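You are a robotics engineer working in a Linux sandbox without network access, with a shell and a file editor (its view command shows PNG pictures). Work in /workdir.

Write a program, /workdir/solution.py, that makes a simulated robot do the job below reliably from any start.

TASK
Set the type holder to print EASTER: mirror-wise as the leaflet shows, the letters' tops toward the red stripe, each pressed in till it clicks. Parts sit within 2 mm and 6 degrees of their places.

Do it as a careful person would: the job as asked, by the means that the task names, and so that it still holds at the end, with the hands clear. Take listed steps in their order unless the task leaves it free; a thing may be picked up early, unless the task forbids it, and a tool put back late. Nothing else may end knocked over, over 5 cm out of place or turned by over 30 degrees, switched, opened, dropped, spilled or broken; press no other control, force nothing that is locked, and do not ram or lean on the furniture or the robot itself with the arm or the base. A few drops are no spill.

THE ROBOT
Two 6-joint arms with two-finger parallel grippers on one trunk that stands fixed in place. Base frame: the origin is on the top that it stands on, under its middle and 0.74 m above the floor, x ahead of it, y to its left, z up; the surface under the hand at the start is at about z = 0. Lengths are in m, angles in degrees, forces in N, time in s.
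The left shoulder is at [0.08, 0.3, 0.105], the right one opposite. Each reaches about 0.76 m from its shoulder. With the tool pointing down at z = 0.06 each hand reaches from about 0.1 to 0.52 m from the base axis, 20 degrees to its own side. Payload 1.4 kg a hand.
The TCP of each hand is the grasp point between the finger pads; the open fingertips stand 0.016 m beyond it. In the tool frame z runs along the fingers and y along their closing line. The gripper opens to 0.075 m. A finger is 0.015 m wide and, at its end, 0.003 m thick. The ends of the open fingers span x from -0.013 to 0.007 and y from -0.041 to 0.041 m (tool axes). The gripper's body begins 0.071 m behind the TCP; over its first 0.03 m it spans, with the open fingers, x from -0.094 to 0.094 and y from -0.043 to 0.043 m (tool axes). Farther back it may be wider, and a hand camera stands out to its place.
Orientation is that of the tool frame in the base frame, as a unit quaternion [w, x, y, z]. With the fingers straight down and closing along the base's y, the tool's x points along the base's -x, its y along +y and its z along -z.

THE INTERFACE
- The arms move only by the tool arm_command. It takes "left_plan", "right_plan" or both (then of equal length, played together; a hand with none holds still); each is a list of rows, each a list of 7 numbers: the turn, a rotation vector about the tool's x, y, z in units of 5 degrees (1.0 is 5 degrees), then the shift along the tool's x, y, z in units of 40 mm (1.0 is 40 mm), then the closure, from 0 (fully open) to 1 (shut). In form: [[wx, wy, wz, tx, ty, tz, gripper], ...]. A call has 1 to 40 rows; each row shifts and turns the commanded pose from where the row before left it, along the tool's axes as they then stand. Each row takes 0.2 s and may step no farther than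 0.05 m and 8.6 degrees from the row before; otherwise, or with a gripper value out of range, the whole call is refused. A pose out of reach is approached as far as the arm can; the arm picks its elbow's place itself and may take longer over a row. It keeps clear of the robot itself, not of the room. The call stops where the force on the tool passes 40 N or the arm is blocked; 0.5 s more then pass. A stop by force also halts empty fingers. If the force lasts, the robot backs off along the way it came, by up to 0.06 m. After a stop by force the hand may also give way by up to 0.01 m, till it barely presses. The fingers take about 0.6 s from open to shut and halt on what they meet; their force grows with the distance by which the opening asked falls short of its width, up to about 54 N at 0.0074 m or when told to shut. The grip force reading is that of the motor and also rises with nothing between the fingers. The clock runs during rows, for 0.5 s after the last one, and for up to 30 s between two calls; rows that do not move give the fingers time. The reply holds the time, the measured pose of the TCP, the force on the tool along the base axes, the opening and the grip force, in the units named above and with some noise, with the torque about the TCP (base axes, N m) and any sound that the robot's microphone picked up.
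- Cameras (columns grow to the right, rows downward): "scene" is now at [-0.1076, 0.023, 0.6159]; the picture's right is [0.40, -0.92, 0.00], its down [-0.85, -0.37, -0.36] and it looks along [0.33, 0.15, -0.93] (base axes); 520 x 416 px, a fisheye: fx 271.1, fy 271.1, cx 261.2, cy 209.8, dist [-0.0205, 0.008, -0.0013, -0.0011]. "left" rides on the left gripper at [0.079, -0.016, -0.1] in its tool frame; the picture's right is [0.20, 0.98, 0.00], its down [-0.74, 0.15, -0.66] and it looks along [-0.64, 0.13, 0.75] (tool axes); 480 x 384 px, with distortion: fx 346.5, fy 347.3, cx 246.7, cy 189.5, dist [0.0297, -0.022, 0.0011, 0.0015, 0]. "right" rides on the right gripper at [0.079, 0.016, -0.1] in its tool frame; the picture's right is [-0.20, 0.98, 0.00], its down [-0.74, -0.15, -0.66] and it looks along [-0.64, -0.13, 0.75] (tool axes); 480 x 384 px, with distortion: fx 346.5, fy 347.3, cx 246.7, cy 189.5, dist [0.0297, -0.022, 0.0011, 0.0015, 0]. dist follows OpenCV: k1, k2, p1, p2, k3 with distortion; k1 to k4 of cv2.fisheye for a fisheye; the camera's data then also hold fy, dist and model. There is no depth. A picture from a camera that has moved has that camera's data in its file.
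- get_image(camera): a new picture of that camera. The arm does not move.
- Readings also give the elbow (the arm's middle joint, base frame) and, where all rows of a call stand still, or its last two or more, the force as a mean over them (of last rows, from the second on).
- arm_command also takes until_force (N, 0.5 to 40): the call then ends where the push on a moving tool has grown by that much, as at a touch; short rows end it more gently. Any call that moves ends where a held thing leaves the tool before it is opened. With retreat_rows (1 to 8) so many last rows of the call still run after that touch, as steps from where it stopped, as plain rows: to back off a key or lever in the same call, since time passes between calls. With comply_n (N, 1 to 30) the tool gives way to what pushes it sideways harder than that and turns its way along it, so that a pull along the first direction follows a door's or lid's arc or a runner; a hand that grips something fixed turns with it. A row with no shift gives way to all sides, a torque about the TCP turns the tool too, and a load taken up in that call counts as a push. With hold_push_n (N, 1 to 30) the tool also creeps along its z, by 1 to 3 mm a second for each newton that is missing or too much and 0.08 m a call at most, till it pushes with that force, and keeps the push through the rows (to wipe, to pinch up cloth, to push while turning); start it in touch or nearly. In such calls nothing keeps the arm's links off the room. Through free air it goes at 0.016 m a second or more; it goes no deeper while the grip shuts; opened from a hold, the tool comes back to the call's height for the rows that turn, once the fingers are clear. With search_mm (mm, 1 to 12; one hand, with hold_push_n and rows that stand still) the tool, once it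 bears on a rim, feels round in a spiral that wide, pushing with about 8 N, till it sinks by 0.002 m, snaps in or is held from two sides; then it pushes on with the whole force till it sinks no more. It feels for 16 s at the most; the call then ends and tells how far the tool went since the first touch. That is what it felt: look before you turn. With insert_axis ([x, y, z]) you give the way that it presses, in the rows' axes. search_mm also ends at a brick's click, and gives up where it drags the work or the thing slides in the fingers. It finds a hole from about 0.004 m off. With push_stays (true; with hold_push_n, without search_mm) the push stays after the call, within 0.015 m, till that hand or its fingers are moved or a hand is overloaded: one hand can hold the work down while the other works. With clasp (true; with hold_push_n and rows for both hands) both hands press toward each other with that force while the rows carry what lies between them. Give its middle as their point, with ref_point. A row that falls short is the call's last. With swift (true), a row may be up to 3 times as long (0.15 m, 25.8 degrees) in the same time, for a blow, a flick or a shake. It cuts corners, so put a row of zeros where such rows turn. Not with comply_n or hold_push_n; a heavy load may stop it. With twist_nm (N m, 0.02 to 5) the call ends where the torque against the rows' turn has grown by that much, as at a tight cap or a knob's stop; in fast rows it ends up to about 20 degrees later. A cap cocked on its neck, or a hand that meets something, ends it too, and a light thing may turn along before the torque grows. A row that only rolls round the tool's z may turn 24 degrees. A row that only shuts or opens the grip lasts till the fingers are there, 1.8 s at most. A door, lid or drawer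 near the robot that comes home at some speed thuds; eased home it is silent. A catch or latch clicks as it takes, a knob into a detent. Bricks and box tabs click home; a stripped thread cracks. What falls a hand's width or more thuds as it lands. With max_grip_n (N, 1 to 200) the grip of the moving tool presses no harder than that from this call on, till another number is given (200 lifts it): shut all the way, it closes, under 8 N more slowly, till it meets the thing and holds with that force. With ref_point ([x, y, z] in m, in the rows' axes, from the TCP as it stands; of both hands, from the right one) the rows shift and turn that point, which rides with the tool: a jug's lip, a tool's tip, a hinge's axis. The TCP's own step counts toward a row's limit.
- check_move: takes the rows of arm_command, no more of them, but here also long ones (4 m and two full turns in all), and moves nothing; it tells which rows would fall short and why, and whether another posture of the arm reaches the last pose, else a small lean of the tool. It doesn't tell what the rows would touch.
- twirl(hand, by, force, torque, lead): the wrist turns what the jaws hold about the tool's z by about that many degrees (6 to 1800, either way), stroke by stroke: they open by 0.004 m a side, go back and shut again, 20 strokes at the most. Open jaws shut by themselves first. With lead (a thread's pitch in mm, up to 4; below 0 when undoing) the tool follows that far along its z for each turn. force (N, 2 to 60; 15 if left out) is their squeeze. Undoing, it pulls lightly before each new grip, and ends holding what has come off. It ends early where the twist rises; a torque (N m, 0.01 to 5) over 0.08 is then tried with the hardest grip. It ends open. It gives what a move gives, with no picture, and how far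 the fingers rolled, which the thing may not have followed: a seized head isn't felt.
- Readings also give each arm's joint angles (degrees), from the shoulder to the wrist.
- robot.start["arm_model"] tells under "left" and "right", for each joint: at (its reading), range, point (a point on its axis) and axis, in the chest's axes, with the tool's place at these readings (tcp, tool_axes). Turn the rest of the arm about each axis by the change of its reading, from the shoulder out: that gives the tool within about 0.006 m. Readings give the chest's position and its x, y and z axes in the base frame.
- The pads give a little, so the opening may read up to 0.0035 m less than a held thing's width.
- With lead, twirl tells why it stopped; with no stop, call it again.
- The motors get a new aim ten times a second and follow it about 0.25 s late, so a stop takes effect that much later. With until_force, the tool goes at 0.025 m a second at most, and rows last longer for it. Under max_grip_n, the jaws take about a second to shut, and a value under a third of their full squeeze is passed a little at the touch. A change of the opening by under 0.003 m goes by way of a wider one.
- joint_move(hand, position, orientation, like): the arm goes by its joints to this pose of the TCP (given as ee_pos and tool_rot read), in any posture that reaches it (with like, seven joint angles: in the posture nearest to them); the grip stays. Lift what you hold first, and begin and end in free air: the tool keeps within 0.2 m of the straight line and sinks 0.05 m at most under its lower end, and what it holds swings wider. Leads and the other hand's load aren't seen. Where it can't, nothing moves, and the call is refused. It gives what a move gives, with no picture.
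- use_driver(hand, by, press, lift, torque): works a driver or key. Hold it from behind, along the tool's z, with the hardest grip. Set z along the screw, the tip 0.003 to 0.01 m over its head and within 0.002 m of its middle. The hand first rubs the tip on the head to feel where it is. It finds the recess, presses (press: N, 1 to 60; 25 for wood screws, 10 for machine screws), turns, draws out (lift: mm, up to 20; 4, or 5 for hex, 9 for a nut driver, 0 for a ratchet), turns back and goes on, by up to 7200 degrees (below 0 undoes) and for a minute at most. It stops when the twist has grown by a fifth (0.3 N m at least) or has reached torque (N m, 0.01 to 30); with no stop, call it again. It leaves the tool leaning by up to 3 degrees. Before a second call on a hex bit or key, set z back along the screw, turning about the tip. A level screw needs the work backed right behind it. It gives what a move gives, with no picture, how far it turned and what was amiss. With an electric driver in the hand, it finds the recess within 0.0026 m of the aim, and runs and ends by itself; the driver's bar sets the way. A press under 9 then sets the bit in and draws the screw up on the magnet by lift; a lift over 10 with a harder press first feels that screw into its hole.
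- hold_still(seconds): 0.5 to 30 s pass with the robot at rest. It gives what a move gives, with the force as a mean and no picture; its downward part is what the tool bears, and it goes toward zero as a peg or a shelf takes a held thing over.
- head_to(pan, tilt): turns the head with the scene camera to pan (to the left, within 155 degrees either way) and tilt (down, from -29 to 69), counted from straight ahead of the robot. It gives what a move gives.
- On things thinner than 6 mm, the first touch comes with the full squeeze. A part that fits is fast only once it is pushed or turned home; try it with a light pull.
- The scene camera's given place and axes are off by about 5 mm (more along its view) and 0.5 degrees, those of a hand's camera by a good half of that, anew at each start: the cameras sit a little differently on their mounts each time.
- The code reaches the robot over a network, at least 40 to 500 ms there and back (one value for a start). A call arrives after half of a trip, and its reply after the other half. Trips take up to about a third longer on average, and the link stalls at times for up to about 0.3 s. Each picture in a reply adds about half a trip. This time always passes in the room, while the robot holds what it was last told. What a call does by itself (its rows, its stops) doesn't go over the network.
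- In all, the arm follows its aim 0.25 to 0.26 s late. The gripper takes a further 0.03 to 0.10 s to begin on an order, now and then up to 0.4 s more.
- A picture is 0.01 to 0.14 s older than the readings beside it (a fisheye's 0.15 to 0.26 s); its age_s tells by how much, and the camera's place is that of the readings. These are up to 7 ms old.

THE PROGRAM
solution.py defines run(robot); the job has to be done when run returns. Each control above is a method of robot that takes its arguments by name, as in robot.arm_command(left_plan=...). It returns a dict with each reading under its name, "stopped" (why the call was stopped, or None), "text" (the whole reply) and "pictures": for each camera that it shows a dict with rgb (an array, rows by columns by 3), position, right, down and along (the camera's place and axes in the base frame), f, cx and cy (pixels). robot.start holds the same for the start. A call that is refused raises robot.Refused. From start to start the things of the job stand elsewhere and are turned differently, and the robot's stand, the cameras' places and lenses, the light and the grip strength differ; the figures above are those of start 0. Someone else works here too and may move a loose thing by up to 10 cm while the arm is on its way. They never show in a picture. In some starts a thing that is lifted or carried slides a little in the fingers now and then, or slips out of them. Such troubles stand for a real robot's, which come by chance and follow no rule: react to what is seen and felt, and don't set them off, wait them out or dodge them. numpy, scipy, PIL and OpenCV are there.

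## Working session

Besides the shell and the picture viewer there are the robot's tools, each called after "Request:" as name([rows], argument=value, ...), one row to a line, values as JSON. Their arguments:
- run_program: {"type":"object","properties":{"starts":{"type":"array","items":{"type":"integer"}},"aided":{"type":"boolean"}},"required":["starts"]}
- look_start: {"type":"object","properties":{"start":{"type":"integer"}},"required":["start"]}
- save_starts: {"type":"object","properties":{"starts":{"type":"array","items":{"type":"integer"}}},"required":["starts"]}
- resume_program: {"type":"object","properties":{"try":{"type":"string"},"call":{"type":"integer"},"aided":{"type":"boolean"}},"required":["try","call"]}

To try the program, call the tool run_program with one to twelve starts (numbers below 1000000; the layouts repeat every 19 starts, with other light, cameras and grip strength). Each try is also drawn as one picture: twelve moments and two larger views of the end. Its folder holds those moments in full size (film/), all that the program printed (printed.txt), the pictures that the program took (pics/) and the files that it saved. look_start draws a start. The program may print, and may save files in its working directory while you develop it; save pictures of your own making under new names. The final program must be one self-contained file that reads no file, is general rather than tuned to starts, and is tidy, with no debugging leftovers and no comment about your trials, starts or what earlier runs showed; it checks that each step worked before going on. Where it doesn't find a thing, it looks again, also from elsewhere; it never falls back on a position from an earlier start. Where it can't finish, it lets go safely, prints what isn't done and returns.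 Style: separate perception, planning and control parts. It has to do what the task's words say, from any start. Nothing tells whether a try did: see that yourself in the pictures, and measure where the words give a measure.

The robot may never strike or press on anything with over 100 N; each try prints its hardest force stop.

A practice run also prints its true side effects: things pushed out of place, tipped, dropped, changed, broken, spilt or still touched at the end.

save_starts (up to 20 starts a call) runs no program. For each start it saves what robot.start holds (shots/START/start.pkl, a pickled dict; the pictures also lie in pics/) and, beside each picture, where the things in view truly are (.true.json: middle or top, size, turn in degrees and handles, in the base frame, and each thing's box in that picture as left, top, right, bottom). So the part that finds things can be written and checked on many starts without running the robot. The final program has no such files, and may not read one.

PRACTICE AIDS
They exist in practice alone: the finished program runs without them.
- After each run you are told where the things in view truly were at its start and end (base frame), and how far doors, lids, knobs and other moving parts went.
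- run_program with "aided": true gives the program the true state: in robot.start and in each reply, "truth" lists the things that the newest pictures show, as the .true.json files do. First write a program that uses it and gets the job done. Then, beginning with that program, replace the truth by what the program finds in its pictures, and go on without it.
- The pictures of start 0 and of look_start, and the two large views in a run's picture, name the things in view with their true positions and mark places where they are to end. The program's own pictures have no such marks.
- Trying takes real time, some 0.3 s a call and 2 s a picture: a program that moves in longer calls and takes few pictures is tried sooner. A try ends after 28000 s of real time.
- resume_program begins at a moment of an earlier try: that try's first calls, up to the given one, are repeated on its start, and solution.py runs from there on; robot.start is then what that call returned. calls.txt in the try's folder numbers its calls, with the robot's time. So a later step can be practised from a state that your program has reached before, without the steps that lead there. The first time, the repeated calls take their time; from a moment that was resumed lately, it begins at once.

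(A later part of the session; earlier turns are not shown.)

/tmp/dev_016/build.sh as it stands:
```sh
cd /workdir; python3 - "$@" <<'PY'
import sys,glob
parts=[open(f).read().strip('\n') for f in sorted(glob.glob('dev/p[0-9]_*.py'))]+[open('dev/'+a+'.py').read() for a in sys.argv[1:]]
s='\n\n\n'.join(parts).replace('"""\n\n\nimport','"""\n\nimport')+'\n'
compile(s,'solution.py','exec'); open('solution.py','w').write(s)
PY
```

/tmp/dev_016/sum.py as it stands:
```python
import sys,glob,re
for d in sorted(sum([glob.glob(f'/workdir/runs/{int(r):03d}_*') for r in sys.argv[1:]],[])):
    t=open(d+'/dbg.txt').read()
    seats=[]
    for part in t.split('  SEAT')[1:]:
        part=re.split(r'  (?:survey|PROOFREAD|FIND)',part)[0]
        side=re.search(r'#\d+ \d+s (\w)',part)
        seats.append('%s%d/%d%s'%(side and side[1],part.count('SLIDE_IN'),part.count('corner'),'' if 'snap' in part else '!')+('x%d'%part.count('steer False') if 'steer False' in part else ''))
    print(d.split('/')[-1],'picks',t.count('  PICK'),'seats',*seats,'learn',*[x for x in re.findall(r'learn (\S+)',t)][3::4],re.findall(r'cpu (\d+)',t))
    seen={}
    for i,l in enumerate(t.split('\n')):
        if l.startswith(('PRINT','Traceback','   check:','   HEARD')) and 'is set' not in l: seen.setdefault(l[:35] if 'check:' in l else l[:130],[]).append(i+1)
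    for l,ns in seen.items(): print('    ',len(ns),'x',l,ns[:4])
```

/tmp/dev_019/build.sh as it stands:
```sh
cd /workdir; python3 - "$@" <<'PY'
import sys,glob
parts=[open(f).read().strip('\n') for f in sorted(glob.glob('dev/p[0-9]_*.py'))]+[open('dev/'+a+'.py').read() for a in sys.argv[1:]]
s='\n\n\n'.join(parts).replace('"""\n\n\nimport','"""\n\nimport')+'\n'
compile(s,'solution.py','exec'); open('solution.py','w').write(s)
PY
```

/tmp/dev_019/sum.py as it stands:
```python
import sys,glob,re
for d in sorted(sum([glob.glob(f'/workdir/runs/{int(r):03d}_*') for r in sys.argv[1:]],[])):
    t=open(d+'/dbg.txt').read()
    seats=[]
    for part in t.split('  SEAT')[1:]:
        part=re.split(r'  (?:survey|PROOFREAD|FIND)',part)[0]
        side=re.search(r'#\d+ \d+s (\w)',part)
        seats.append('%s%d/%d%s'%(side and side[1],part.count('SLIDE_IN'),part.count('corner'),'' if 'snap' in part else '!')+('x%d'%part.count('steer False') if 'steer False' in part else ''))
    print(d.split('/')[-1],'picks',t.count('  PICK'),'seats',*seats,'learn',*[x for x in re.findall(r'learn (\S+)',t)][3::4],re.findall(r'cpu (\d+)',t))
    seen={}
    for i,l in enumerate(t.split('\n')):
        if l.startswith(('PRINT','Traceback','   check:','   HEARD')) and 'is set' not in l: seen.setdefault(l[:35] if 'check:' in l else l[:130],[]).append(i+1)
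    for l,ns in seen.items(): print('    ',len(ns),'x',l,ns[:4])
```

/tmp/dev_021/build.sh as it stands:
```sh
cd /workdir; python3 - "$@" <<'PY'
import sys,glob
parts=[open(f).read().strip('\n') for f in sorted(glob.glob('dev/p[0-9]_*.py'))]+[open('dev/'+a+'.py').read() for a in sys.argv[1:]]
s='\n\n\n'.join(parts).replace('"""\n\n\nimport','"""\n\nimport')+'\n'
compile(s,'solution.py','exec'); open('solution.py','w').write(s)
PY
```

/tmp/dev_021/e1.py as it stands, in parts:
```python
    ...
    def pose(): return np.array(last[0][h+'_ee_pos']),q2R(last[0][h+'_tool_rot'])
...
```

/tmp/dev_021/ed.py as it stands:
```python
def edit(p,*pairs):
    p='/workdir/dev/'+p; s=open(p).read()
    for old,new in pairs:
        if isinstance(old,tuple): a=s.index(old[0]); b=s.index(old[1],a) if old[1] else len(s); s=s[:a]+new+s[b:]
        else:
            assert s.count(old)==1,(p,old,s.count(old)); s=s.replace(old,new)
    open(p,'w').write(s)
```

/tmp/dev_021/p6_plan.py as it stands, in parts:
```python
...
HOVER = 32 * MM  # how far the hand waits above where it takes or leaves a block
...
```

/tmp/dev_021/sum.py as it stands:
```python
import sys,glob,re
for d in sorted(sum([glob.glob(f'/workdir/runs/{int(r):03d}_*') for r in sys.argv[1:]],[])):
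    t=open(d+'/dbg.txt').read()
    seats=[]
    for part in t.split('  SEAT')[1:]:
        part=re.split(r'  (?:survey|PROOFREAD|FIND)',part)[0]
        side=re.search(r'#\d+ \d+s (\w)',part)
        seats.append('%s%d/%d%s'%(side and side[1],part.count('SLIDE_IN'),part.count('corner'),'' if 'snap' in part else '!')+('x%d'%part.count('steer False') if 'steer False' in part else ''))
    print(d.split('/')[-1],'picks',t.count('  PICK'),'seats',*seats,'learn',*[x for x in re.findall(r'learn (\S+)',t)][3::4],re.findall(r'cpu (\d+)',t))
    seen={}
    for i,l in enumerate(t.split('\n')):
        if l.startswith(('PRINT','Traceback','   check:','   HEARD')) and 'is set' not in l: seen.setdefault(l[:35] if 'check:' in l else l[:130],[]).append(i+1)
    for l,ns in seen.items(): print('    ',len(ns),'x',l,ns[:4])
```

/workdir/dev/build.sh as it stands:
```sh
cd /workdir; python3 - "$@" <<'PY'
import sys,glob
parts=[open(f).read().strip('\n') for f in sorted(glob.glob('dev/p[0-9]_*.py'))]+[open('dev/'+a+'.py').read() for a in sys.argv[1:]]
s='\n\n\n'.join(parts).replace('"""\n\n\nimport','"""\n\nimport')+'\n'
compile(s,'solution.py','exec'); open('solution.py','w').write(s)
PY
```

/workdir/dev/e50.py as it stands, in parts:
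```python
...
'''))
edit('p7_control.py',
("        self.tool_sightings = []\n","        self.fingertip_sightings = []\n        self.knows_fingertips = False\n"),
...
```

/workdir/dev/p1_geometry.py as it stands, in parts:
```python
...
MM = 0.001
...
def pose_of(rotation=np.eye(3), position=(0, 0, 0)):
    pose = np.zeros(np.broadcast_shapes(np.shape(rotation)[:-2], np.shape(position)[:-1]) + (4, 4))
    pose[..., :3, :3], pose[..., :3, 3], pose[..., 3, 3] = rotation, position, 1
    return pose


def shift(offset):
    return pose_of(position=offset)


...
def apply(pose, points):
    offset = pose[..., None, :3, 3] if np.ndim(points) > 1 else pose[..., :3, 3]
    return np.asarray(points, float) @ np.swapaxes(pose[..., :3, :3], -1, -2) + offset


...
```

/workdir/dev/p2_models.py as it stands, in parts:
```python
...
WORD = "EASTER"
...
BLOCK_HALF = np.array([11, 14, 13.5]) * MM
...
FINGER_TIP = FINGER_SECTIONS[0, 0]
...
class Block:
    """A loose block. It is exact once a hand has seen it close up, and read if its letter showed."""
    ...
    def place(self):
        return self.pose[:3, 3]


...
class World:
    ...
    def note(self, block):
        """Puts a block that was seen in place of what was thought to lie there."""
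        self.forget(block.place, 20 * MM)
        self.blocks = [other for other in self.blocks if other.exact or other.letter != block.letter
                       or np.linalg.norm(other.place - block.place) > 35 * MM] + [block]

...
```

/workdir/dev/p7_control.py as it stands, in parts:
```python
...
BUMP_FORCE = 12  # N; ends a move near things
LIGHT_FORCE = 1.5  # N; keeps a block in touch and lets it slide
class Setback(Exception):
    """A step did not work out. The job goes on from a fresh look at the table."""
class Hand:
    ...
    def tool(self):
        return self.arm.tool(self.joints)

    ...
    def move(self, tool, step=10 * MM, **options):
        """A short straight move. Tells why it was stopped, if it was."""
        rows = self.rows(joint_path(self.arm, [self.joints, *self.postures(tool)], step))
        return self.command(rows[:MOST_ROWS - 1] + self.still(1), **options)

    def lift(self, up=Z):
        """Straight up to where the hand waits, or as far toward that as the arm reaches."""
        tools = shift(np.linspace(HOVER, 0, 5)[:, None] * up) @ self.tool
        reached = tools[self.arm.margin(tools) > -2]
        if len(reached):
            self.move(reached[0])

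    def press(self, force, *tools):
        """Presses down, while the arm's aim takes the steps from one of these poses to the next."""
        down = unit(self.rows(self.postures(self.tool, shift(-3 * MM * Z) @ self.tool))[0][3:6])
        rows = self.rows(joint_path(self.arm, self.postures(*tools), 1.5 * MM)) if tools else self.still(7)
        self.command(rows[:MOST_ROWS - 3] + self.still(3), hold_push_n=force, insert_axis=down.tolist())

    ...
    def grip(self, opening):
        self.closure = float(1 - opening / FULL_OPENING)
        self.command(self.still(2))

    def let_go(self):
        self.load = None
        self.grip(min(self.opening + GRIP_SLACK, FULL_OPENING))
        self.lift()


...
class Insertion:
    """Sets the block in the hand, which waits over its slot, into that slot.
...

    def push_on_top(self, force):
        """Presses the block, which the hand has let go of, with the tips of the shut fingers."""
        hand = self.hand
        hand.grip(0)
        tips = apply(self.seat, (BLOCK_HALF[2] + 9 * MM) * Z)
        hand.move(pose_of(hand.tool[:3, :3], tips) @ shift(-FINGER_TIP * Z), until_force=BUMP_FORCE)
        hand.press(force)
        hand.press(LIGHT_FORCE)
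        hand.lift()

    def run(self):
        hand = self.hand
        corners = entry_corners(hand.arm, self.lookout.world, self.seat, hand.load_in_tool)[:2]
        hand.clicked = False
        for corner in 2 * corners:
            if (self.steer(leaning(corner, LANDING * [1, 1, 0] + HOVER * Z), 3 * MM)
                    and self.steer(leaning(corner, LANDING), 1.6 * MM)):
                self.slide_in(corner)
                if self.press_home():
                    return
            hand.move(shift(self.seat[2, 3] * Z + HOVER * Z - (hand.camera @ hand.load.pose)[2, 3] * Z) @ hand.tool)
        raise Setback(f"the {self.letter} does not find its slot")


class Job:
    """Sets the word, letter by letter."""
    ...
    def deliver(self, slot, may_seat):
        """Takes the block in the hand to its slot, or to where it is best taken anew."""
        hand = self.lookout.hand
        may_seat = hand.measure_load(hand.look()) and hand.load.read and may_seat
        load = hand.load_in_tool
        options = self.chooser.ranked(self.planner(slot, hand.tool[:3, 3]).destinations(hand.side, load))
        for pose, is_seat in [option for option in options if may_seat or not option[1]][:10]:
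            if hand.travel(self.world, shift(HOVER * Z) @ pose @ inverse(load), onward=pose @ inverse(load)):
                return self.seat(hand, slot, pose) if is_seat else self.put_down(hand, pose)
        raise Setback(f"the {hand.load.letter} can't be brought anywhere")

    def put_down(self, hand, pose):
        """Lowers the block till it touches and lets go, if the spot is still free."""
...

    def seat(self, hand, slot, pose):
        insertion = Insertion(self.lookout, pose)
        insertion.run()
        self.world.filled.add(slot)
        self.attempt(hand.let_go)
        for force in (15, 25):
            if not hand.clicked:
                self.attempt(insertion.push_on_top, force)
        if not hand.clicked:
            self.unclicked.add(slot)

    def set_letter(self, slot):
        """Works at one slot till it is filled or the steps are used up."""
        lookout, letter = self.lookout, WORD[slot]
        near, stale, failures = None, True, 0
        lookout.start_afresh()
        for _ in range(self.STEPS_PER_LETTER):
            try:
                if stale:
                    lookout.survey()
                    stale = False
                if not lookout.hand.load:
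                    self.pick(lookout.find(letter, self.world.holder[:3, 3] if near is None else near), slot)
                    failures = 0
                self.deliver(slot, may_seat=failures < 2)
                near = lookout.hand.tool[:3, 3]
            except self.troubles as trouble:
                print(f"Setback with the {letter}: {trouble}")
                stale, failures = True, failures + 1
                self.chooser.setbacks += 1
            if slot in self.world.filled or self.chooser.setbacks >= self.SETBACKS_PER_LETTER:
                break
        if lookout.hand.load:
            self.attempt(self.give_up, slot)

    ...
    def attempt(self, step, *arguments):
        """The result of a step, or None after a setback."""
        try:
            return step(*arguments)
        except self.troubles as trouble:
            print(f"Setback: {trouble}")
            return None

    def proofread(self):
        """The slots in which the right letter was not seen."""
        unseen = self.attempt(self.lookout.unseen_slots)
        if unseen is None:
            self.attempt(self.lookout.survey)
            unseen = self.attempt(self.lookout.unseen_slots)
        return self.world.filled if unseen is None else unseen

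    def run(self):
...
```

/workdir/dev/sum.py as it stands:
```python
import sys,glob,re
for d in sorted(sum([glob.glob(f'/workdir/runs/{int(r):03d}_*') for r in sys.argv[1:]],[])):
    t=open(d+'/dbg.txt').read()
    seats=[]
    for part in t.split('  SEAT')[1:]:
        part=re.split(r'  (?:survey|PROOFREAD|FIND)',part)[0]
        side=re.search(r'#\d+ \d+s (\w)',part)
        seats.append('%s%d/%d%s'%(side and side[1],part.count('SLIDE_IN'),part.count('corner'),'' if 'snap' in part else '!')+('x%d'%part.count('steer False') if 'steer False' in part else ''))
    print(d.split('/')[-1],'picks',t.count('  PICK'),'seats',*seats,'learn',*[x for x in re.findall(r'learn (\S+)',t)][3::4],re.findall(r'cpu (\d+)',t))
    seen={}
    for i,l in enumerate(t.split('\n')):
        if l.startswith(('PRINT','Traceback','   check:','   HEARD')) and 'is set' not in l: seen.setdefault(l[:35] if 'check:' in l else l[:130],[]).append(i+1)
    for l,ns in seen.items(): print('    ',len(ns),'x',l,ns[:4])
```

View /workdir/runs/025_start95/film.png

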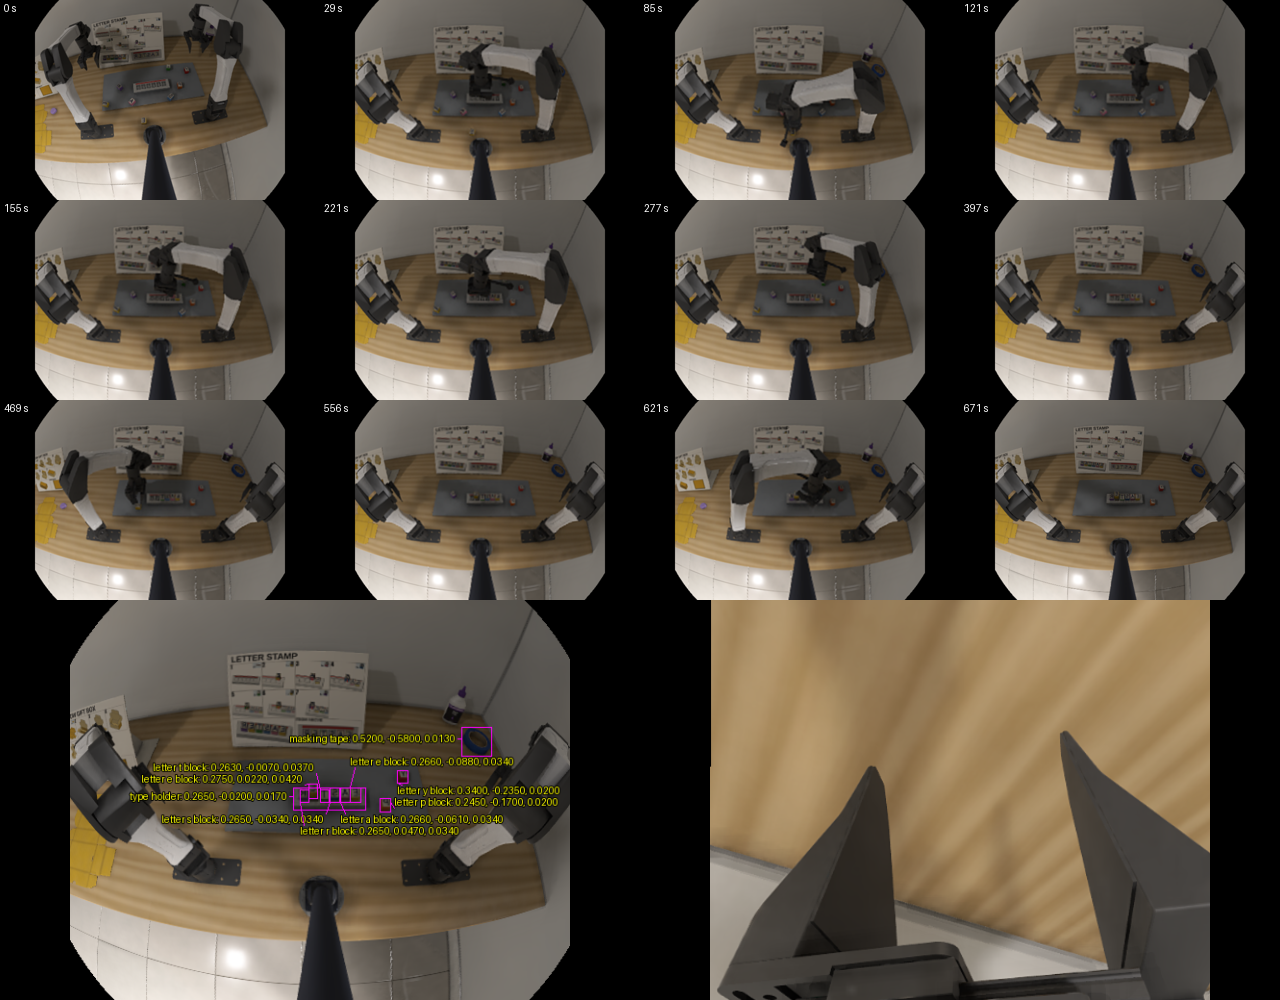

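```bash
cd /workdir; sed -n '285,310p;393,448p;515,545p' runs/025_start95/dbg.txt | cut -c1-170
```

```text
   #203 holder 0.78 149 True
   block [ 7.7  7.9  0.2  0.6 -1.   4. ] load [ 0.  -1.9 14.4] face 1.00
   corner [-1.4 -1.   0.9]
    #204 338s r 10 {'hold_push_n': 1.5} (266,-7,51 y91 p1) F [-1.2, -0.2, 3.6] gap 27.1 
  PRESS_HOME
    #205 341s r 10 {'hold_push_n': 10} (266,-7,50 y91 p1) F [0.5, 1.9, 9.4] gap 27.1 
   #206 holder 0.73 149 True
   block [ 0.7  0.4  0.5 -0.5  0.   2.5] load [ 0.  -1.9 14.4] face 1.00
    #207 344s r 10 {'hold_push_n': 18} (265,-7,49 y91 p0) F [-0.2, 1.4, 16.2] gap 27.1 
    #208 346s r 10 {'hold_push_n': 1.5} (266,-7,50 y91 p0) F [-1.6, -2.0, 4.9] gap 27.1 
    #209 348s r 2  (263,-7,50 y91 p0) F [-1.5, -1.0, 5.2] gap 40.5 
    #210 349s r 5  (266,-7,69 y91 p1) F [0.1, -1.2, -0.1] gap 40.8 
  PUSH_ON_TOP 15
    #211 350s r 2  (266,-6,68 y91 p1) F [-0.2, -0.2, 0.1] gap 25.6 
    #212 352s r 2 {'until_force': 12} (266,-7,71 y91 p1) F [-0.7, 0.1, -0.6] gap 25.6 
    #213 354s r 10 {'hold_push_n': 15} (266,-6,66 y91 p0) F [0.3, 1.9, 10.8] gap 25.6  heard: snap
    #214 357s r 10 {'hold_push_n': 1.5} (266,-6,67 y91 p0) F [-1.5, -1.5, 1.0] gap 25.6 
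    #215 358s r 5  (266,-6,91 y91 p1) F [-2.0, -1.8, -1.8] gap 25.6  heard: pop
  PUSH_ON_TOP 25
    #216 359s r 2  (267,-6,89 y91 p1) F [-1.0, -0.8, 0.3] gap 25.6 
    #217 361s r 3 {'until_force': 12} (268,-7,74 y91 p1) F [-0.3, 0.3, 2.4] gap 25.6 
    #218 364s r 10 {'hold_push_n': 25} (266,-6,65 y91 p0) F [0.5, 2.4, 18.9] gap 25.6  heard: snap
    #219 366s r 10 {'hold_push_n': 1.5} (267,-6,66 y91 p0) F [-1.6, -1.6, 7.3] gap 25.6 
    #220 368s r 5  (269,-6,84 y91 p1) F [-0.5, -1.5, -0.4] gap 25.6  heard: pop
    #222 375s r 28  (177,-439,122 y-50 p-1) F [0.8, -0.3, 0.1] gap 74.9 
   travel right (176,-438,120 y-50 p0) True [ 0.3 -0.6 -0.1 -2.1  0.4 -2.4]
  SEAT  4 
    #290 500s r 3 {'until_force': 12} (269,21,82 y91 p-6) F [-0.4, 0.2, -1.4] gap 27.2 
   #291 follow E ('1.35', np.True_) [ 0.2  0.1 -0.3  0.4  0.   0.6]
   #291 holder 0.56 88 True
   block [-7.5  6.8 -0.3 -0.   0.6 33. ] load [ 1.4 -2.1 13.8] face 1.00
   steer True
    #292 502s r 3 {'until_force': 12} (268,22,65 y91 p-7) F [0.3, 0.6, 0.1] gap 27.2 
   #293 holder 0.62 100 True
   block [-6.8  7.4 -0.  -1.1  1.1 17. ] load [ 1.4 -2.1 13.8] face 1.00
    #294 503s r 2 {'until_force': 12} (266,21,64 y92 p-7) F [1.0, 0.3, -0.3] gap 27.2 
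   #295 holder 0.65 110 True
   block [-6.9  7.5  0.6 -0.1 -0.2 16.1] load [ 1.4 -2.1 13.8] face 1.00
   steer True
  SLIDE_IN [1. 1.]
    #296 506s r 10 {'hold_push_n': 1.5} (266,21,57 y92 p-7) F [1.2, 0.1, 3.5] gap 27.2 
   #297 holder 0.69 121 True
   block [-6.9  7.6  0.6 -0.2 -0.1  8.8] load [ 1.4 -2.1 13.8] face 1.00
   corner [-2.3 -1.8  5.9]
    #298 508s r 8 {'hold_push_n': 1.5} (269,18,55 y92 p-7) F [1.3, 0.6, 1.7] gap 27.2 
   #299 holder 0.72 121 True
   block [-7.   7.9  1.   1.2  1.   6.9] load [ 1.4 -2.1 13.8] face 1.00
   corner [-1.1 -0.7  4. ]
    #300 511s r 7 {'hold_push_n': 1.5} (271,18,54 y92 p-8) F [-1.2, 1.5, 1.4] gap 27.2 
   #301 holder 0.72 121 True
   block [-7.4  8.6  0.7  1.4  1.8  5.9] load [ 1.4 -2.1 13.8] face 1.00
   corner [-1.1 -0.1  2.7]
    #302 513s r 6 {'hold_push_n': 1.5} (270,17,53 y92 p-9) F [0.2, 2.9, 1.8] gap 26.7 
   #303 holder 0.75 123 True
   block [-7.3  9.5  0.6  1.5  1.8  5.5] load [ 1.4 -2.1 13.8] face 1.00
   corner [-1.2 -0.1  2.2]
    #304 515s r 6 {'hold_push_n': 1.5} (270,16,53 y92 p-9) F [-0.4, 3.0, 1.3] gap 26.7 
   #305 holder 0.74 122 True
   block [-7.2 10.3  0.6  1.7  1.7  5.4] load [ 1.4 -2.1 13.8] face 1.00
   corner [-1.2 -0.1  2. ]
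    #306 520s r 18 {'hold_push_n': 1.5} (266,22,51 y91 p0) F [-0.3, -0.6, 3.0] gap 26.7 
  PRESS_HOME
    #307 522s r 10 {'hold_push_n': 10} (265,22,50 y91 p0) F [-0.2, 0.8, 9.4] gap 26.7 
   #308 holder 0.68 103 True
   block [ 1.3  1.1  0.  -0.2  0.5  3.1] load [ 1.4 -2.1 13.8] face 1.00
    #309 525s r 10 {'hold_push_n': 18} (266,22,49 y91 p-1) F [0.3, 0.6, 15.6] gap 26.7 
    #310 528s r 10 {'hold_push_n': 1.5} (266,22,50 y91 p0) F [-0.2, 0.3, 5.1] gap 26.7 
    #311 529s r 2  (262,21,51 y91 p0) F [-0.7, 1.1, 5.4] gap 41.1 
    #312 531s r 5  (264,23,69 y91 p0) F [-1.0, -0.8, -0.3] gap 40.9 
  PUSH_ON_TOP 15
    #313 532s r 2  (265,23,69 y91 p0) F [-0.6, -0.3, 0.7] gap 25.8 
    #314 533s r 2 {'until_force': 12} (265,22,69 y91 p0) F [0.2, 0.1, -0.8] gap 25.8 
    #315 536s r 10 {'hold_push_n': 15} (265,22,66 y91 p-1) F [-0.6, 1.8, 10.6] gap 25.8 
    #316 538s r 10 {'hold_push_n': 1.5} (265,22,67 y91 p-1) F [-2.1, -1.3, 3.6] gap 25.8 
    #317 540s r 5  (266,23,84 y91 p0) F [-0.3, -1.3, -0.2] gap 25.8 
  PUSH_ON_TOP 25
    #318 541s r 2  (266,23,84 y91 p0) F [-0.6, -1.7, -0.8] gap 25.8 
    #319 542s r 3 {'until_force': 12} (268,22,75 y91 p0) F [-0.6, 1.5, 1.6] gap 25.8 
    #320 545s r 10 {'hold_push_n': 25} (266,21,70 y91 p-2) F [-0.9, 2.6, 17.5] gap 25.8 
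    #321 548s r 10 {'hold_push_n': 1.5} (268,22,72 y91 p-1) F [-1.9, -0.7, 6.0] gap 25.8 
    #322 549s r 5  (270,21,89 y91 p0) F [-0.6, -0.4, 0.3] gap 25.8 
    #324 556s r 30  (179,-438,122 y-50 p0) F [1.6, 0.2, -0.2] gap 74.7 
   #365 holder 0.76 221 True
   shows T False 0.06
   shows E False -0.23
   shows R True 1.00
    #367 634s l 26  (175,439,118 y50 p0) F [0.8, 0.2, -0.3] gap 75.0 
   travel left (176,438,120 y50 p0) True [ 0.4  0.1 -0.5 -0.8  1.8  1.5]
    #369 641s r 30  (273,19,88 y104 p0) F [-0.6, -0.7, 0.0] gap 74.7 
    #370 642s r 2  (268,18,82 y105 p0) F [0.7, 0.7, -0.3] gap 74.7 
   travel right (268,19,85 y105 p0) True [-0.2  0.3  0.1  1.1  0.4  2.9]
   #371 holder 0.55 161 False
PRINT Setback: the holder is not where it was
    #373 649s r 30  (176,-437,119 y-49 p0) F [1.7, -0.8, -1.0] gap 74.7 
   travel right (176,-438,120 y-50 p0) True [-0.2  0.  -0.6  0.7  0.5  1. ]
   #374 holder 0.84 108 True
  survey [-89.4 269.4 -18.4] True True Y(341,-238) P(244,-173)
    #377 656s r 24  (277,-28,87 y-45 p0) F [-0.4, -0.3, -1.0] gap 74.7 
   travel right (276,-27,85 y-45 p0) True [-0.2  0.2  0.3 -2.   0.2 -2. ]
   #378 holder 0.79 246 True
   shows E True 1.00
   shows A True 1.00
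   shows S True 1.00
   shows T False 0.64
   shows E False -0.05
   shows R False 0.00
    #380 663s r 28  (268,32,86 y105 p0) F [0.5, -0.5, -0.7] gap 74.7 
   travel right (266,31,85 y105 p0) True [ 0.  -0.3  0.4 -0.1 -2.3 -1.4]
   #381 holder 0.56 142 False
PRINT Setback: the holder is not where it was
    #383 671s r 31  (176,-438,122 y-49 p0) F [0.3, -0.5, -0.3] gap 74.7 
   travel right (176,-438,120 y-50 p0) True [ 0.5 -0.2 -0.6 -0.7  0.3 -2.3]
PRINT Not done: letter 4 (T), no click was heard.
```

```bash
cd /workdir/dev; cat > e51.py <<'EOF'
from ed import edit
edit('p7_control.py',
(("    def push_on_top(self, force):","    def run(self):\n        hand = self.hand\n        corners"),'''    def push_on_top(self, force):
        """Presses the block, which the hand has let go of, with the tips of the shut fingers."""
        hand = self.hand
        on_top = pose_of(hand.tool[:3, :3], apply(self.seat, BLOCK_HALF[2] * Z)) @ shift(-FINGER_TIP * Z)
        hand.move(shift(HOVER * Z) @ on_top)
        hand.grip(0)
        if hand.opening > 5 * MM:
            hand.let_go()
            raise Setback(f"the fingers are not clear of the {self.letter}")
        hand.move(shift(10 * MM * Z) @ on_top, until_force=BUMP_FORCE)
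        hand.press(force)
        hand.press(LIGHT_FORCE)
        hand.lift()

'''),
(("    def seat(self, hand, slot, pose):","    def set_letter"),'''    def seat(self, hand, slot, pose):
        """A block that neither clicks nor shows in its seat still counts as loose, and so is taken anew."""
        insertion = Insertion(self.lookout, pose)
        insertion.run()
        self.world.filled.add(slot)
        self.attempt(hand.let_go)
        for force in (15, 25):
            if not hand.clicked:
                self.attempt(insertion.push_on_top, force)
        if hand.clicked:
            return
        if slot in self.proofread():
            self.world.filled.remove(slot)
            self.world.note(Block(WORD[slot], pose))
            self.chooser.setbacks += 2
        else:
            self.unclicked.add(slot)

'''),
('''        """Takes the block in the hand to its slot, or to where it is best taken anew."""''','''        """Takes the block in the hand to its slot, or to where it is best taken anew. Gives that place."""'''),
('''                return self.seat(hand, slot, pose) if is_seat else self.put_down(hand, pose)
''','''                if is_seat:
                    self.seat(hand, slot, pose)
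                else:
                    self.put_down(hand, pose)
                return pose[:3, 3]
'''),
('''                self.deliver(slot, may_seat=failures < 2)
                near = lookout.hand.tool[:3, 3]
''','''                near = self.deliver(slot, may_seat=failures < 2)
'''),
("near, stale, failures = None, True, 0","near, stale, failures = None, True, 0"))
EOF
python3 e51.py; awk 'length>120' p[0-9]_*.py; cat > stuck.py <<'EOF'
def locate_tool(*a): return None
_push=Insertion.push_on_top; _N={}
def _p(s,f):
    k=round(s.seat_in_holder[0,3]*1e3); _N[k]=_N.get(k,0)+1
    if _N[k]>2 or len(_N)%2==0: _push(s,f)
Insertion.push_on_top=_p
EOF
cd ..; sh dev/build.sh dbg stuck
```

```text
(no output)
```

Request:
run_program(starts=[123,95])

```text
start 123: the program ran to its end; ended at 541 s after 322 calls; force stops 0; side effects: none; picture: runs/026_start123/film.png
truly, at the start (base frame, m): letter e block middle [0.233, -0.194, 0.02], turned 173.0 degrees; letter a block middle [0.205, -0.297, 0.017], turned 121.0 degrees; letter s block middle [0.435, -0.188, 0.02], turned 87.0 degrees; letter e block middle [0.431, 0.04, 0.02], turned -137.0 degrees; letter r block middle [0.28, -0.005, 0.02], turned -8.0 degrees; project board middle [0.34, -0.22, 0.003], turned -90.0 degrees; type holder middle [0.315, -0.22, 0.017], turned -90.0 degrees; letter p block middle [0.295, -0.37, 0.02], turned -90.0 degrees; letter y block middle [0.39, -0.435, 0.02], turned -90.0 degrees; letter stamp leaflet middle [0.575, -0.28, 0.133], turned -91.0 degrees
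truly, at the end (base frame, m): letter e block middle [0.315, -0.288, 0.034], turned -90.0 degrees; letter a block middle [0.315, -0.261, 0.034], turned -90.0 degrees; letter s block middle [0.315, -0.234, 0.034], turned -90.0 degrees; letter t block middle [0.315, -0.207, 0.034], turned -90.0 degrees; letter e block middle [0.316, -0.18, 0.035], turned -90.0 degrees; letter r block middle [0.316, -0.153, 0.034], turned -90.0 degrees; egg-shaped soap middle [0.27, 0.44, 0.009], turned -170.0 degrees; letter p block middle [0.295, -0.37, 0.02], turned -90.0 degrees; letter y block middle [0.39, -0.435, 0.02], turned -90.0 degrees; type holder middle [0.315, -0.22, 0.017], turned -90.0 degrees; project board middle [0.34, -0.22, 0.003], turned -90.0 degrees; letter stamp leaflet middle [0.575, -0.28, 0.133], turned -91.0 degrees
Not done: letter 1 (E), no click was heard.
Not done: letter 5 (E), no click was heard.

start 95: the program ran to its end; ended at 621 s after 356 calls; force stops 0; side effects: none; picture: runs/026_start95/film.png
truly, at the start (base frame, m): letter e block middle [0.199, 0.233, 0.02], turned -18.0 degrees; letter a block middle [0.19, 0.088, 0.02], turned -138.0 degrees; letter s block middle [0.185, -0.109, 0.02], turned -142.0 degrees; letter t block middle [0.376, -0.135, 0.02], turned 75.0 degrees; letter e block middle [0.084, 0.041, 0.014], turned -96.0 degrees; letter r block middle [0.29, 0.152, 0.02], turned -53.0 degrees; letter y block middle [0.34, -0.235, 0.02], turned -90.0 degrees; letter p block middle [0.245, -0.17, 0.02], turned -90.0 degrees; letter stamp leaflet middle [0.557, 0.078, 0.133], turned -93.0 degrees; glue bottle middle [0.63, -0.5, 0.088], turned -110.0 degrees; project board middle [0.29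, -0.02, 0.003], turned -90.0 degrees; type holder middle [0.265, -0.02, 0.017], turned -90.0 degrees; masking tape middle [0.52, -0.58, 0.013], turned 110.0 degrees; egg-shaped soap middle [0.22, 0.64, 0.009], turned -170.0 degrees
truly, at the end (base frame, m): letter e block middle [0.264, 0.021, 0.035], turned -91.0 degrees; letter a block middle [0.263, -0.06, 0.034], turned -91.0 degrees; letter s block middle [0.263, -0.033, 0.035], turned -91.0 degrees; letter t block middle [0.263, -0.006, 0.034], turned -91.0 degrees; letter e block middle [0.262, -0.087, 0.035], turned -91.0 degrees; letter r block middle [0.264, 0.048, 0.034], turned -91.0 degrees; letter y block middle [0.34, -0.235, 0.02], turned -90.0 degrees; letter p block middle [0.245, -0.17, 0.02], turned -90.0 degrees; masking tape middle [0.52, -0.58, 0.013], turned 110.0 degrees; type holder middle [0.263, -0.019, 0.017], turned -91.0 degrees; project board middle [0.29, -0.02, 0.003], turned -90.0 degrees
Not done: letter 1 (E), no click was heard.
Not done: letter 3 (S), no click was heard.
Not done: letter 5 (E), no click was heard.
```

```bash
cd /workdir; ls runs | tail -4; tail -8 solution.py; python3 dev/sum.py 26; grep -n "PUSH_ON\|SEAT\|heard\|PROOF" runs/026_start95/dbg.txt | cut -c1-150; awk '/SEAT  3/{f=1} /SEAT  4/{f=0} f' runs/026_start95/dbg.txt | grep -A10 PUSH_ON | cut -c1-170
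```

```text
025_start123
025_start95
026_start123
026_start95

def locate_tool(*a): return None
_push=Insertion.push_on_top; _N={}
def _p(s,f):
    k=round(s.seat_in_holder[0,3]*1e3); _N[k]=_N.get(k,0)+1
    if _N[k]>2 or len(_N)%2==0: _push(s,f)
Insertion.push_on_top=_p

026_start123 picks 7 seats r1/3! r1/3 r1/2 r1/3 r1/3! r1/3 learn 0.77 0.47 1.27 ['70']
     1 x PRINT Not done: letter 1 (E), no click was heard. [494]
     1 x PRINT Not done: letter 5 (E), no click was heard. [495]
026_start95 picks 8 seats r1/2! r1/3 r1/2! r1/3 r1/2! l1/3 learn 0.84 0.46 1.18 ['51']
     1 x PRINT Not done: letter 1 (E), no click was heard. [534]
     1 x PRINT Not done: letter 3 (S), no click was heard. [535]
     1 x PRINT Not done: letter 5 (E), no click was heard. [536]
55:  SEAT  0 
90:  PROOFREAD
122:  SEAT  1 
162:  PUSH_ON_TOP 15
166:    #112 188s r 10 {'hold_push_n': 15} (267,-59,68 y90 p1) F [0.0, 1.7, 13.1] gap 0.0  heard: snap
189:  SEAT  2 
220:  PROOFREAD
289:  SEAT  3 
324:  PUSH_ON_TOP 15
328:    #217 367s r 10 {'hold_push_n': 15} (269,-7,69 y90 p1) F [1.4, 2.6, 11.2] gap 0.0  heard: snap
410:  SEAT  4 
441:  PROOFREAD
483:  SEAT  5 
512:    #344 596s l 17 {'hold_push_n': 1.5} (269,51,50 y-91 p-15) F [-1.2, -2.1, 2.3] gap 26.9  heard: snap
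518:  PROOFREAD
534:PRINT Not done: letter 1 (E), no click was heard.
535:PRINT Not done: letter 3 (S), no click was heard.
536:PRINT Not done: letter 5 (E), no click was heard.
  PUSH_ON_TOP 15
    #214 361s r 4  (269,-6,95 y90 p2) F [-0.1, -1.4, -0.2] gap 41.1 
    #215 363s r 2  (269,-6,95 y90 p2) F [-0.7, -0.6, -0.7] gap 0.0 
    #216 364s r 4 {'until_force': 12} (269,-7,75 y90 p2) F [0.6, 0.0, 0.4] gap 0.0 
    #217 367s r 10 {'hold_push_n': 15} (269,-7,69 y90 p1) F [1.4, 2.6, 11.2] gap 0.0  heard: snap
    #218 370s r 10 {'hold_push_n': 1.5} (269,-7,69 y90 p1) F [-1.4, -0.3, 3.3] gap 0.0 
    #219 371s r 5  (269,-7,90 y90 p2) F [-0.6, -0.6, -0.7] gap 0.0 
    #221 378s r 28  (177,-439,119 y-50 p0) F [0.0, 0.0, 0.1] gap 74.9 
   travel right (176,-438,120 y-50 p0) True [-0.2  0.4 -0.3 -1.8  0.1  1.1]
   #222 holder 0.94 252 True
  survey [-90.7 268.2 -19.7] True True Y(341,-238) R(292,150) P(244,-173) E(203,232)
```

```bash
cd /workdir/dev; cat >> stuck.py <<'EOF'
_proof=Job.proofread
def _pr(j):
    r=_proof(j)
    return r if j.lookout.hand.clicked else set(r)|{max(j.world.filled)}
Job.proofread=_pr
EOF
cd ..; sh dev/build.sh dbg stuck
```

```text
(no output)
```

Request:
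run_program(starts=[95])

```text
start 95: the program ran to its end; ended at 1709 s after 976 calls; force stops 0; side effects: none; picture: runs/027_start95/film.png
truly, at the start (base frame, m): letter e block middle [0.199, 0.233, 0.02], turned -18.0 degrees; letter a block middle [0.19, 0.088, 0.02], turned -138.0 degrees; letter s block middle [0.185, -0.109, 0.02], turned -142.0 degrees; letter t block middle [0.376, -0.135, 0.02], turned 75.0 degrees; letter e block middle [0.084, 0.041, 0.014], turned -96.0 degrees; letter r block middle [0.29, 0.152, 0.02], turned -53.0 degrees; letter y block middle [0.34, -0.235, 0.02], turned -90.0 degrees; letter p block middle [0.245, -0.17, 0.02], turned -90.0 degrees; letter stamp leaflet middle [0.557, 0.078, 0.133], turned -93.0 degrees; glue bottle middle [0.63, -0.5, 0.088], turned -110.0 degrees; project board middle [0.29, -0.02, 0.003], turned -90.0 degrees; type holder middle [0.265, -0.02, 0.017], turned -90.0 degrees; masking tape middle [0.52, -0.58, 0.013], turned 110.0 degrees; egg-shaped soap middle [0.22, 0.64, 0.009], turned -170.0 degrees
truly, at the end (base frame, m): letter e block middle [0.265, 0.019, 0.034], turned -91.0 degrees; letter a block middle [0.265, -0.062, 0.034], turned -91.0 degrees; letter s block middle [0.265, -0.035, 0.034], turned -91.0 degrees; letter t block middle [0.265, -0.008, 0.034], turned -91.0 degrees; letter e block middle [0.264, -0.089, 0.034], turned -91.0 degrees; letter r block middle [0.266, 0.046, 0.034], turned -91.0 degrees; letter y block middle [0.341, -0.236, 0.02], turned -90.0 degrees; letter p block middle [0.246, -0.171, 0.02], turned -90.0 degrees; masking tape middle [0.52, -0.58, 0.013], turned 110.0 degrees; type holder middle [0.265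, -0.021, 0.017], turned -91.0 degrees
Setback with the E: no hand can take the E
Setback with the E: no hand can take the E
Setback with the E: no hand can take the E
Setback with the S: the S is not where it was
Setback with the S: the S is not where it was
Setback with the E: the E does not find its slot
Setback with the E: the E does not find its slot
Setback with the E: the E is not where it was
EASTER is set: each letter clicked in and was seen in its slot.
```

```bash
cd /workdir; python3 dev/sum.py 27; grep -n "PUSH_ON\|SEAT\|heard\|PROOF\|PRINT\|PICK\|PUT_DOWN\|GIVE\|survey" runs/027_start95/dbg.txt | cut -c1-170
```

```text
027_start95 picks 23 seats r1/2! r1/3 r1/3 r1/2! r1/3 r2/6 r4/20! r4/18! r1/3! r1/3 l1/2 learn 0.92 0.34 0.55 ['184']
     3 x PRINT Setback with the E: no hand can take the E [105, 158, 177]
     2 x PRINT Setback with the S: the S is not where it was [447, 466]
     2 x PRINT Setback with the E: the E does not find its slot [903, 1079]
     1 x PRINT Setback with the E: the E is not where it was [1213]
6:  survey [-90.1 267.8 -20.4] True True R(292,153) A(192,87) Y(341,-238) T(377,-134) P(244,-173) E(203,232) S(187,-102) E(77,44)
40:  PICK E 0
55:  SEAT  0 
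83:  PROOFREAD
103:  PICK E 0
105:PRINT Setback with the E: no hand can take the E
110:  survey [-90.1 268.1 -20.3] True True R(292,150) A(192,87) Y(341,-238) T(377,-137) P(244,-173) E(203,232) E(274,-92) S(184,-105)
156:  PICK E 0
158:PRINT Setback with the E: no hand can take the E
162:  survey [-90.2 268.1 -20.2] True True R(292,150) A(192,87) Y(341,-238) T(377,-137) P(244,-173) E(203,232) E(274,-92) S(187,-102)
175:  PICK E 0
177:PRINT Setback with the E: no hand can take the E
182:  survey [-90.2 268.1 -20.2] True True R(292,150) A(192,87) Y(341,-238) T(377,-134) P(244,-173) E(274,-92) E(203,232) S(187,-102)
187:  PICK E 0
203:  PUT_DOWN  
214:  PICK E 0
228:  PUT_DOWN  
239:  PICK E 0
255:  SEAT  0 
290:  PUSH_ON_TOP 15
294:    #217 434s r 10 {'hold_push_n': 15} (268,-90,68 y91 p-6) F [-1.3, 0.3, 14.2] gap 0.0  heard: snap
300:  survey [-90.1 268.  -20.4] True True Y(341,-238) R(292,150) A(192,87) T(377,-134) P(244,-173) E(203,232) S(187,-102)
305:  PICK A 1
317:  SEAT  1 
343:    #249 485s r 12 {'hold_push_n': 1.5} (266,-62,50 y91 p0) F [-0.4, -0.2, 3.0] gap 27.1  heard: snap
345:    #250 488s r 10 {'hold_push_n': 10} (266,-62,50 y91 p0) F [-0.5, 0.6, 10.0] gap 27.1  heard: pop
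352:  PUSH_ON_TOP 15
356:    #259 504s r 10 {'hold_push_n': 15} (267,-60,68 y90 p1) F [-0.6, 0.8, 12.5] gap 0.0  heard: snap
362:  survey [-90.4 268.2 -20.3] True True Y(341,-238) R(292,150) T(377,-137) P(244,-173) E(203,232) S(187,-102)
367:  PICK S 2
383:  SEAT  2 
418:  PROOFREAD
440:  PICK S 2
447:PRINT Setback with the S: the S is not where it was
451:  survey [-90.3 268.2 -20.3] True True Y(341,-238) R(292,150) T(377,-137) P(244,-173) E(203,232) S(274,-36)
459:  PICK S 2
466:PRINT Setback with the S: the S is not where it was
471:  survey [-90.5 268.2 -20.2] True True Y(341,-238) R(292,150) T(377,-137) P(244,-173) E(203,232) S(274,-36)
482:  survey [-90.4 268.2 -20.2] True True Y(341,-238) R(292,150) T(377,-137) P(244,-173) E(203,232) S(274,-36)
492:  PICK S 2
504:  SEAT  2 
543:  PUSH_ON_TOP 15
547:    #391 733s r 10 {'hold_push_n': 15} (269,-33,68 y91 p1) F [-0.2, 1.9, 13.2] gap 0.1  heard: snap
553:  survey [-90.3 268.4 -20.2] True True Y(341,-238) R(292,150) T(377,-137) P(244,-173) E(203,232)
558:  PICK T 3
571:  PUT_DOWN  
582:  PICK T 3
596:  SEAT  3 
667:  PUSH_ON_TOP 15
671:    #473 863s r 10 {'hold_push_n': 15} (269,-6,69 y91 p1) F [-0.1, 1.0, 11.6] gap 0.0  heard: snap
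677:  survey [-90.4 269.6 -19.6] True True Y(341,-238) R(292,150) P(244,-173) E(203,232)
683:  PICK E 4
700:  PUT_DOWN  
714:  PICK E 4
728:  SEAT  4 
903:PRINT Setback with the E: the E does not find its slot
907:  survey [-90.4 269.7 -19.9] True True E(224,-506) Y(341,-238) R(292,150) P(244,-173)
912:  SEAT  4 
1079:PRINT Setback with the E: the E does not find its slot
1083:  survey [-90.2 269.9 -20.2] True True E(226,-508) Y(341,-238) R(292,150) P(244,-173)
1088:  PUT_DOWN  
1099:  PICK E 4
1111:  SEAT  4 
1150:  PROOFREAD
1177:  survey [-90.5 269.9 -20.1] True True Y(341,-238) R(292,150) P(244,-173) E(274,20)
1206:  PICK E 4
1213:PRINT Setback with the E: the E is not where it was
1217:  survey [-90.5 269.9 -20.1] True True Y(341,-238) R(292,150) P(244,-173) E(274,20)
1229:  survey [-90.5 269.9 -20.1] True True Y(341,-238) R(292,150) P(244,-176) E(274,20)
1237:  PICK E 4
1253:  PUT_DOWN  
1266:  PICK E 4
1280:  PUT_DOWN  
1293:  PICK E 4
1306:  PUT_DOWN  
1317:  PICK E 4
1329:  SEAT  4 
1368:  PUSH_ON_TOP 15
1372:    #933 1626s r 10 {'hold_push_n': 15} (268,19,68 y91 p0) F [-0.7, 0.4, 11.6] gap 0.0  heard: snap
1378:  survey [-90.4 270.  -20. ] True True Y(341,-238) R(292,150) P(244,-176)
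1383:  PICK R 5
1398:  SEAT  5 
1417:    #964 1685s l 10 {'hold_push_n': 1.5} (268,50,49 y-91 p-16) F [-0.8, -1.0, 0.6] gap 27.2  heard: snap
1423:  PROOFREAD
1439:PRINT EASTER is set: each letter clicked in and was seen in its slot.
```

```bash
cd /workdir; sh dev/build.sh dbg; grep -c "def locate_tool" solution.py
```

```text
1
```

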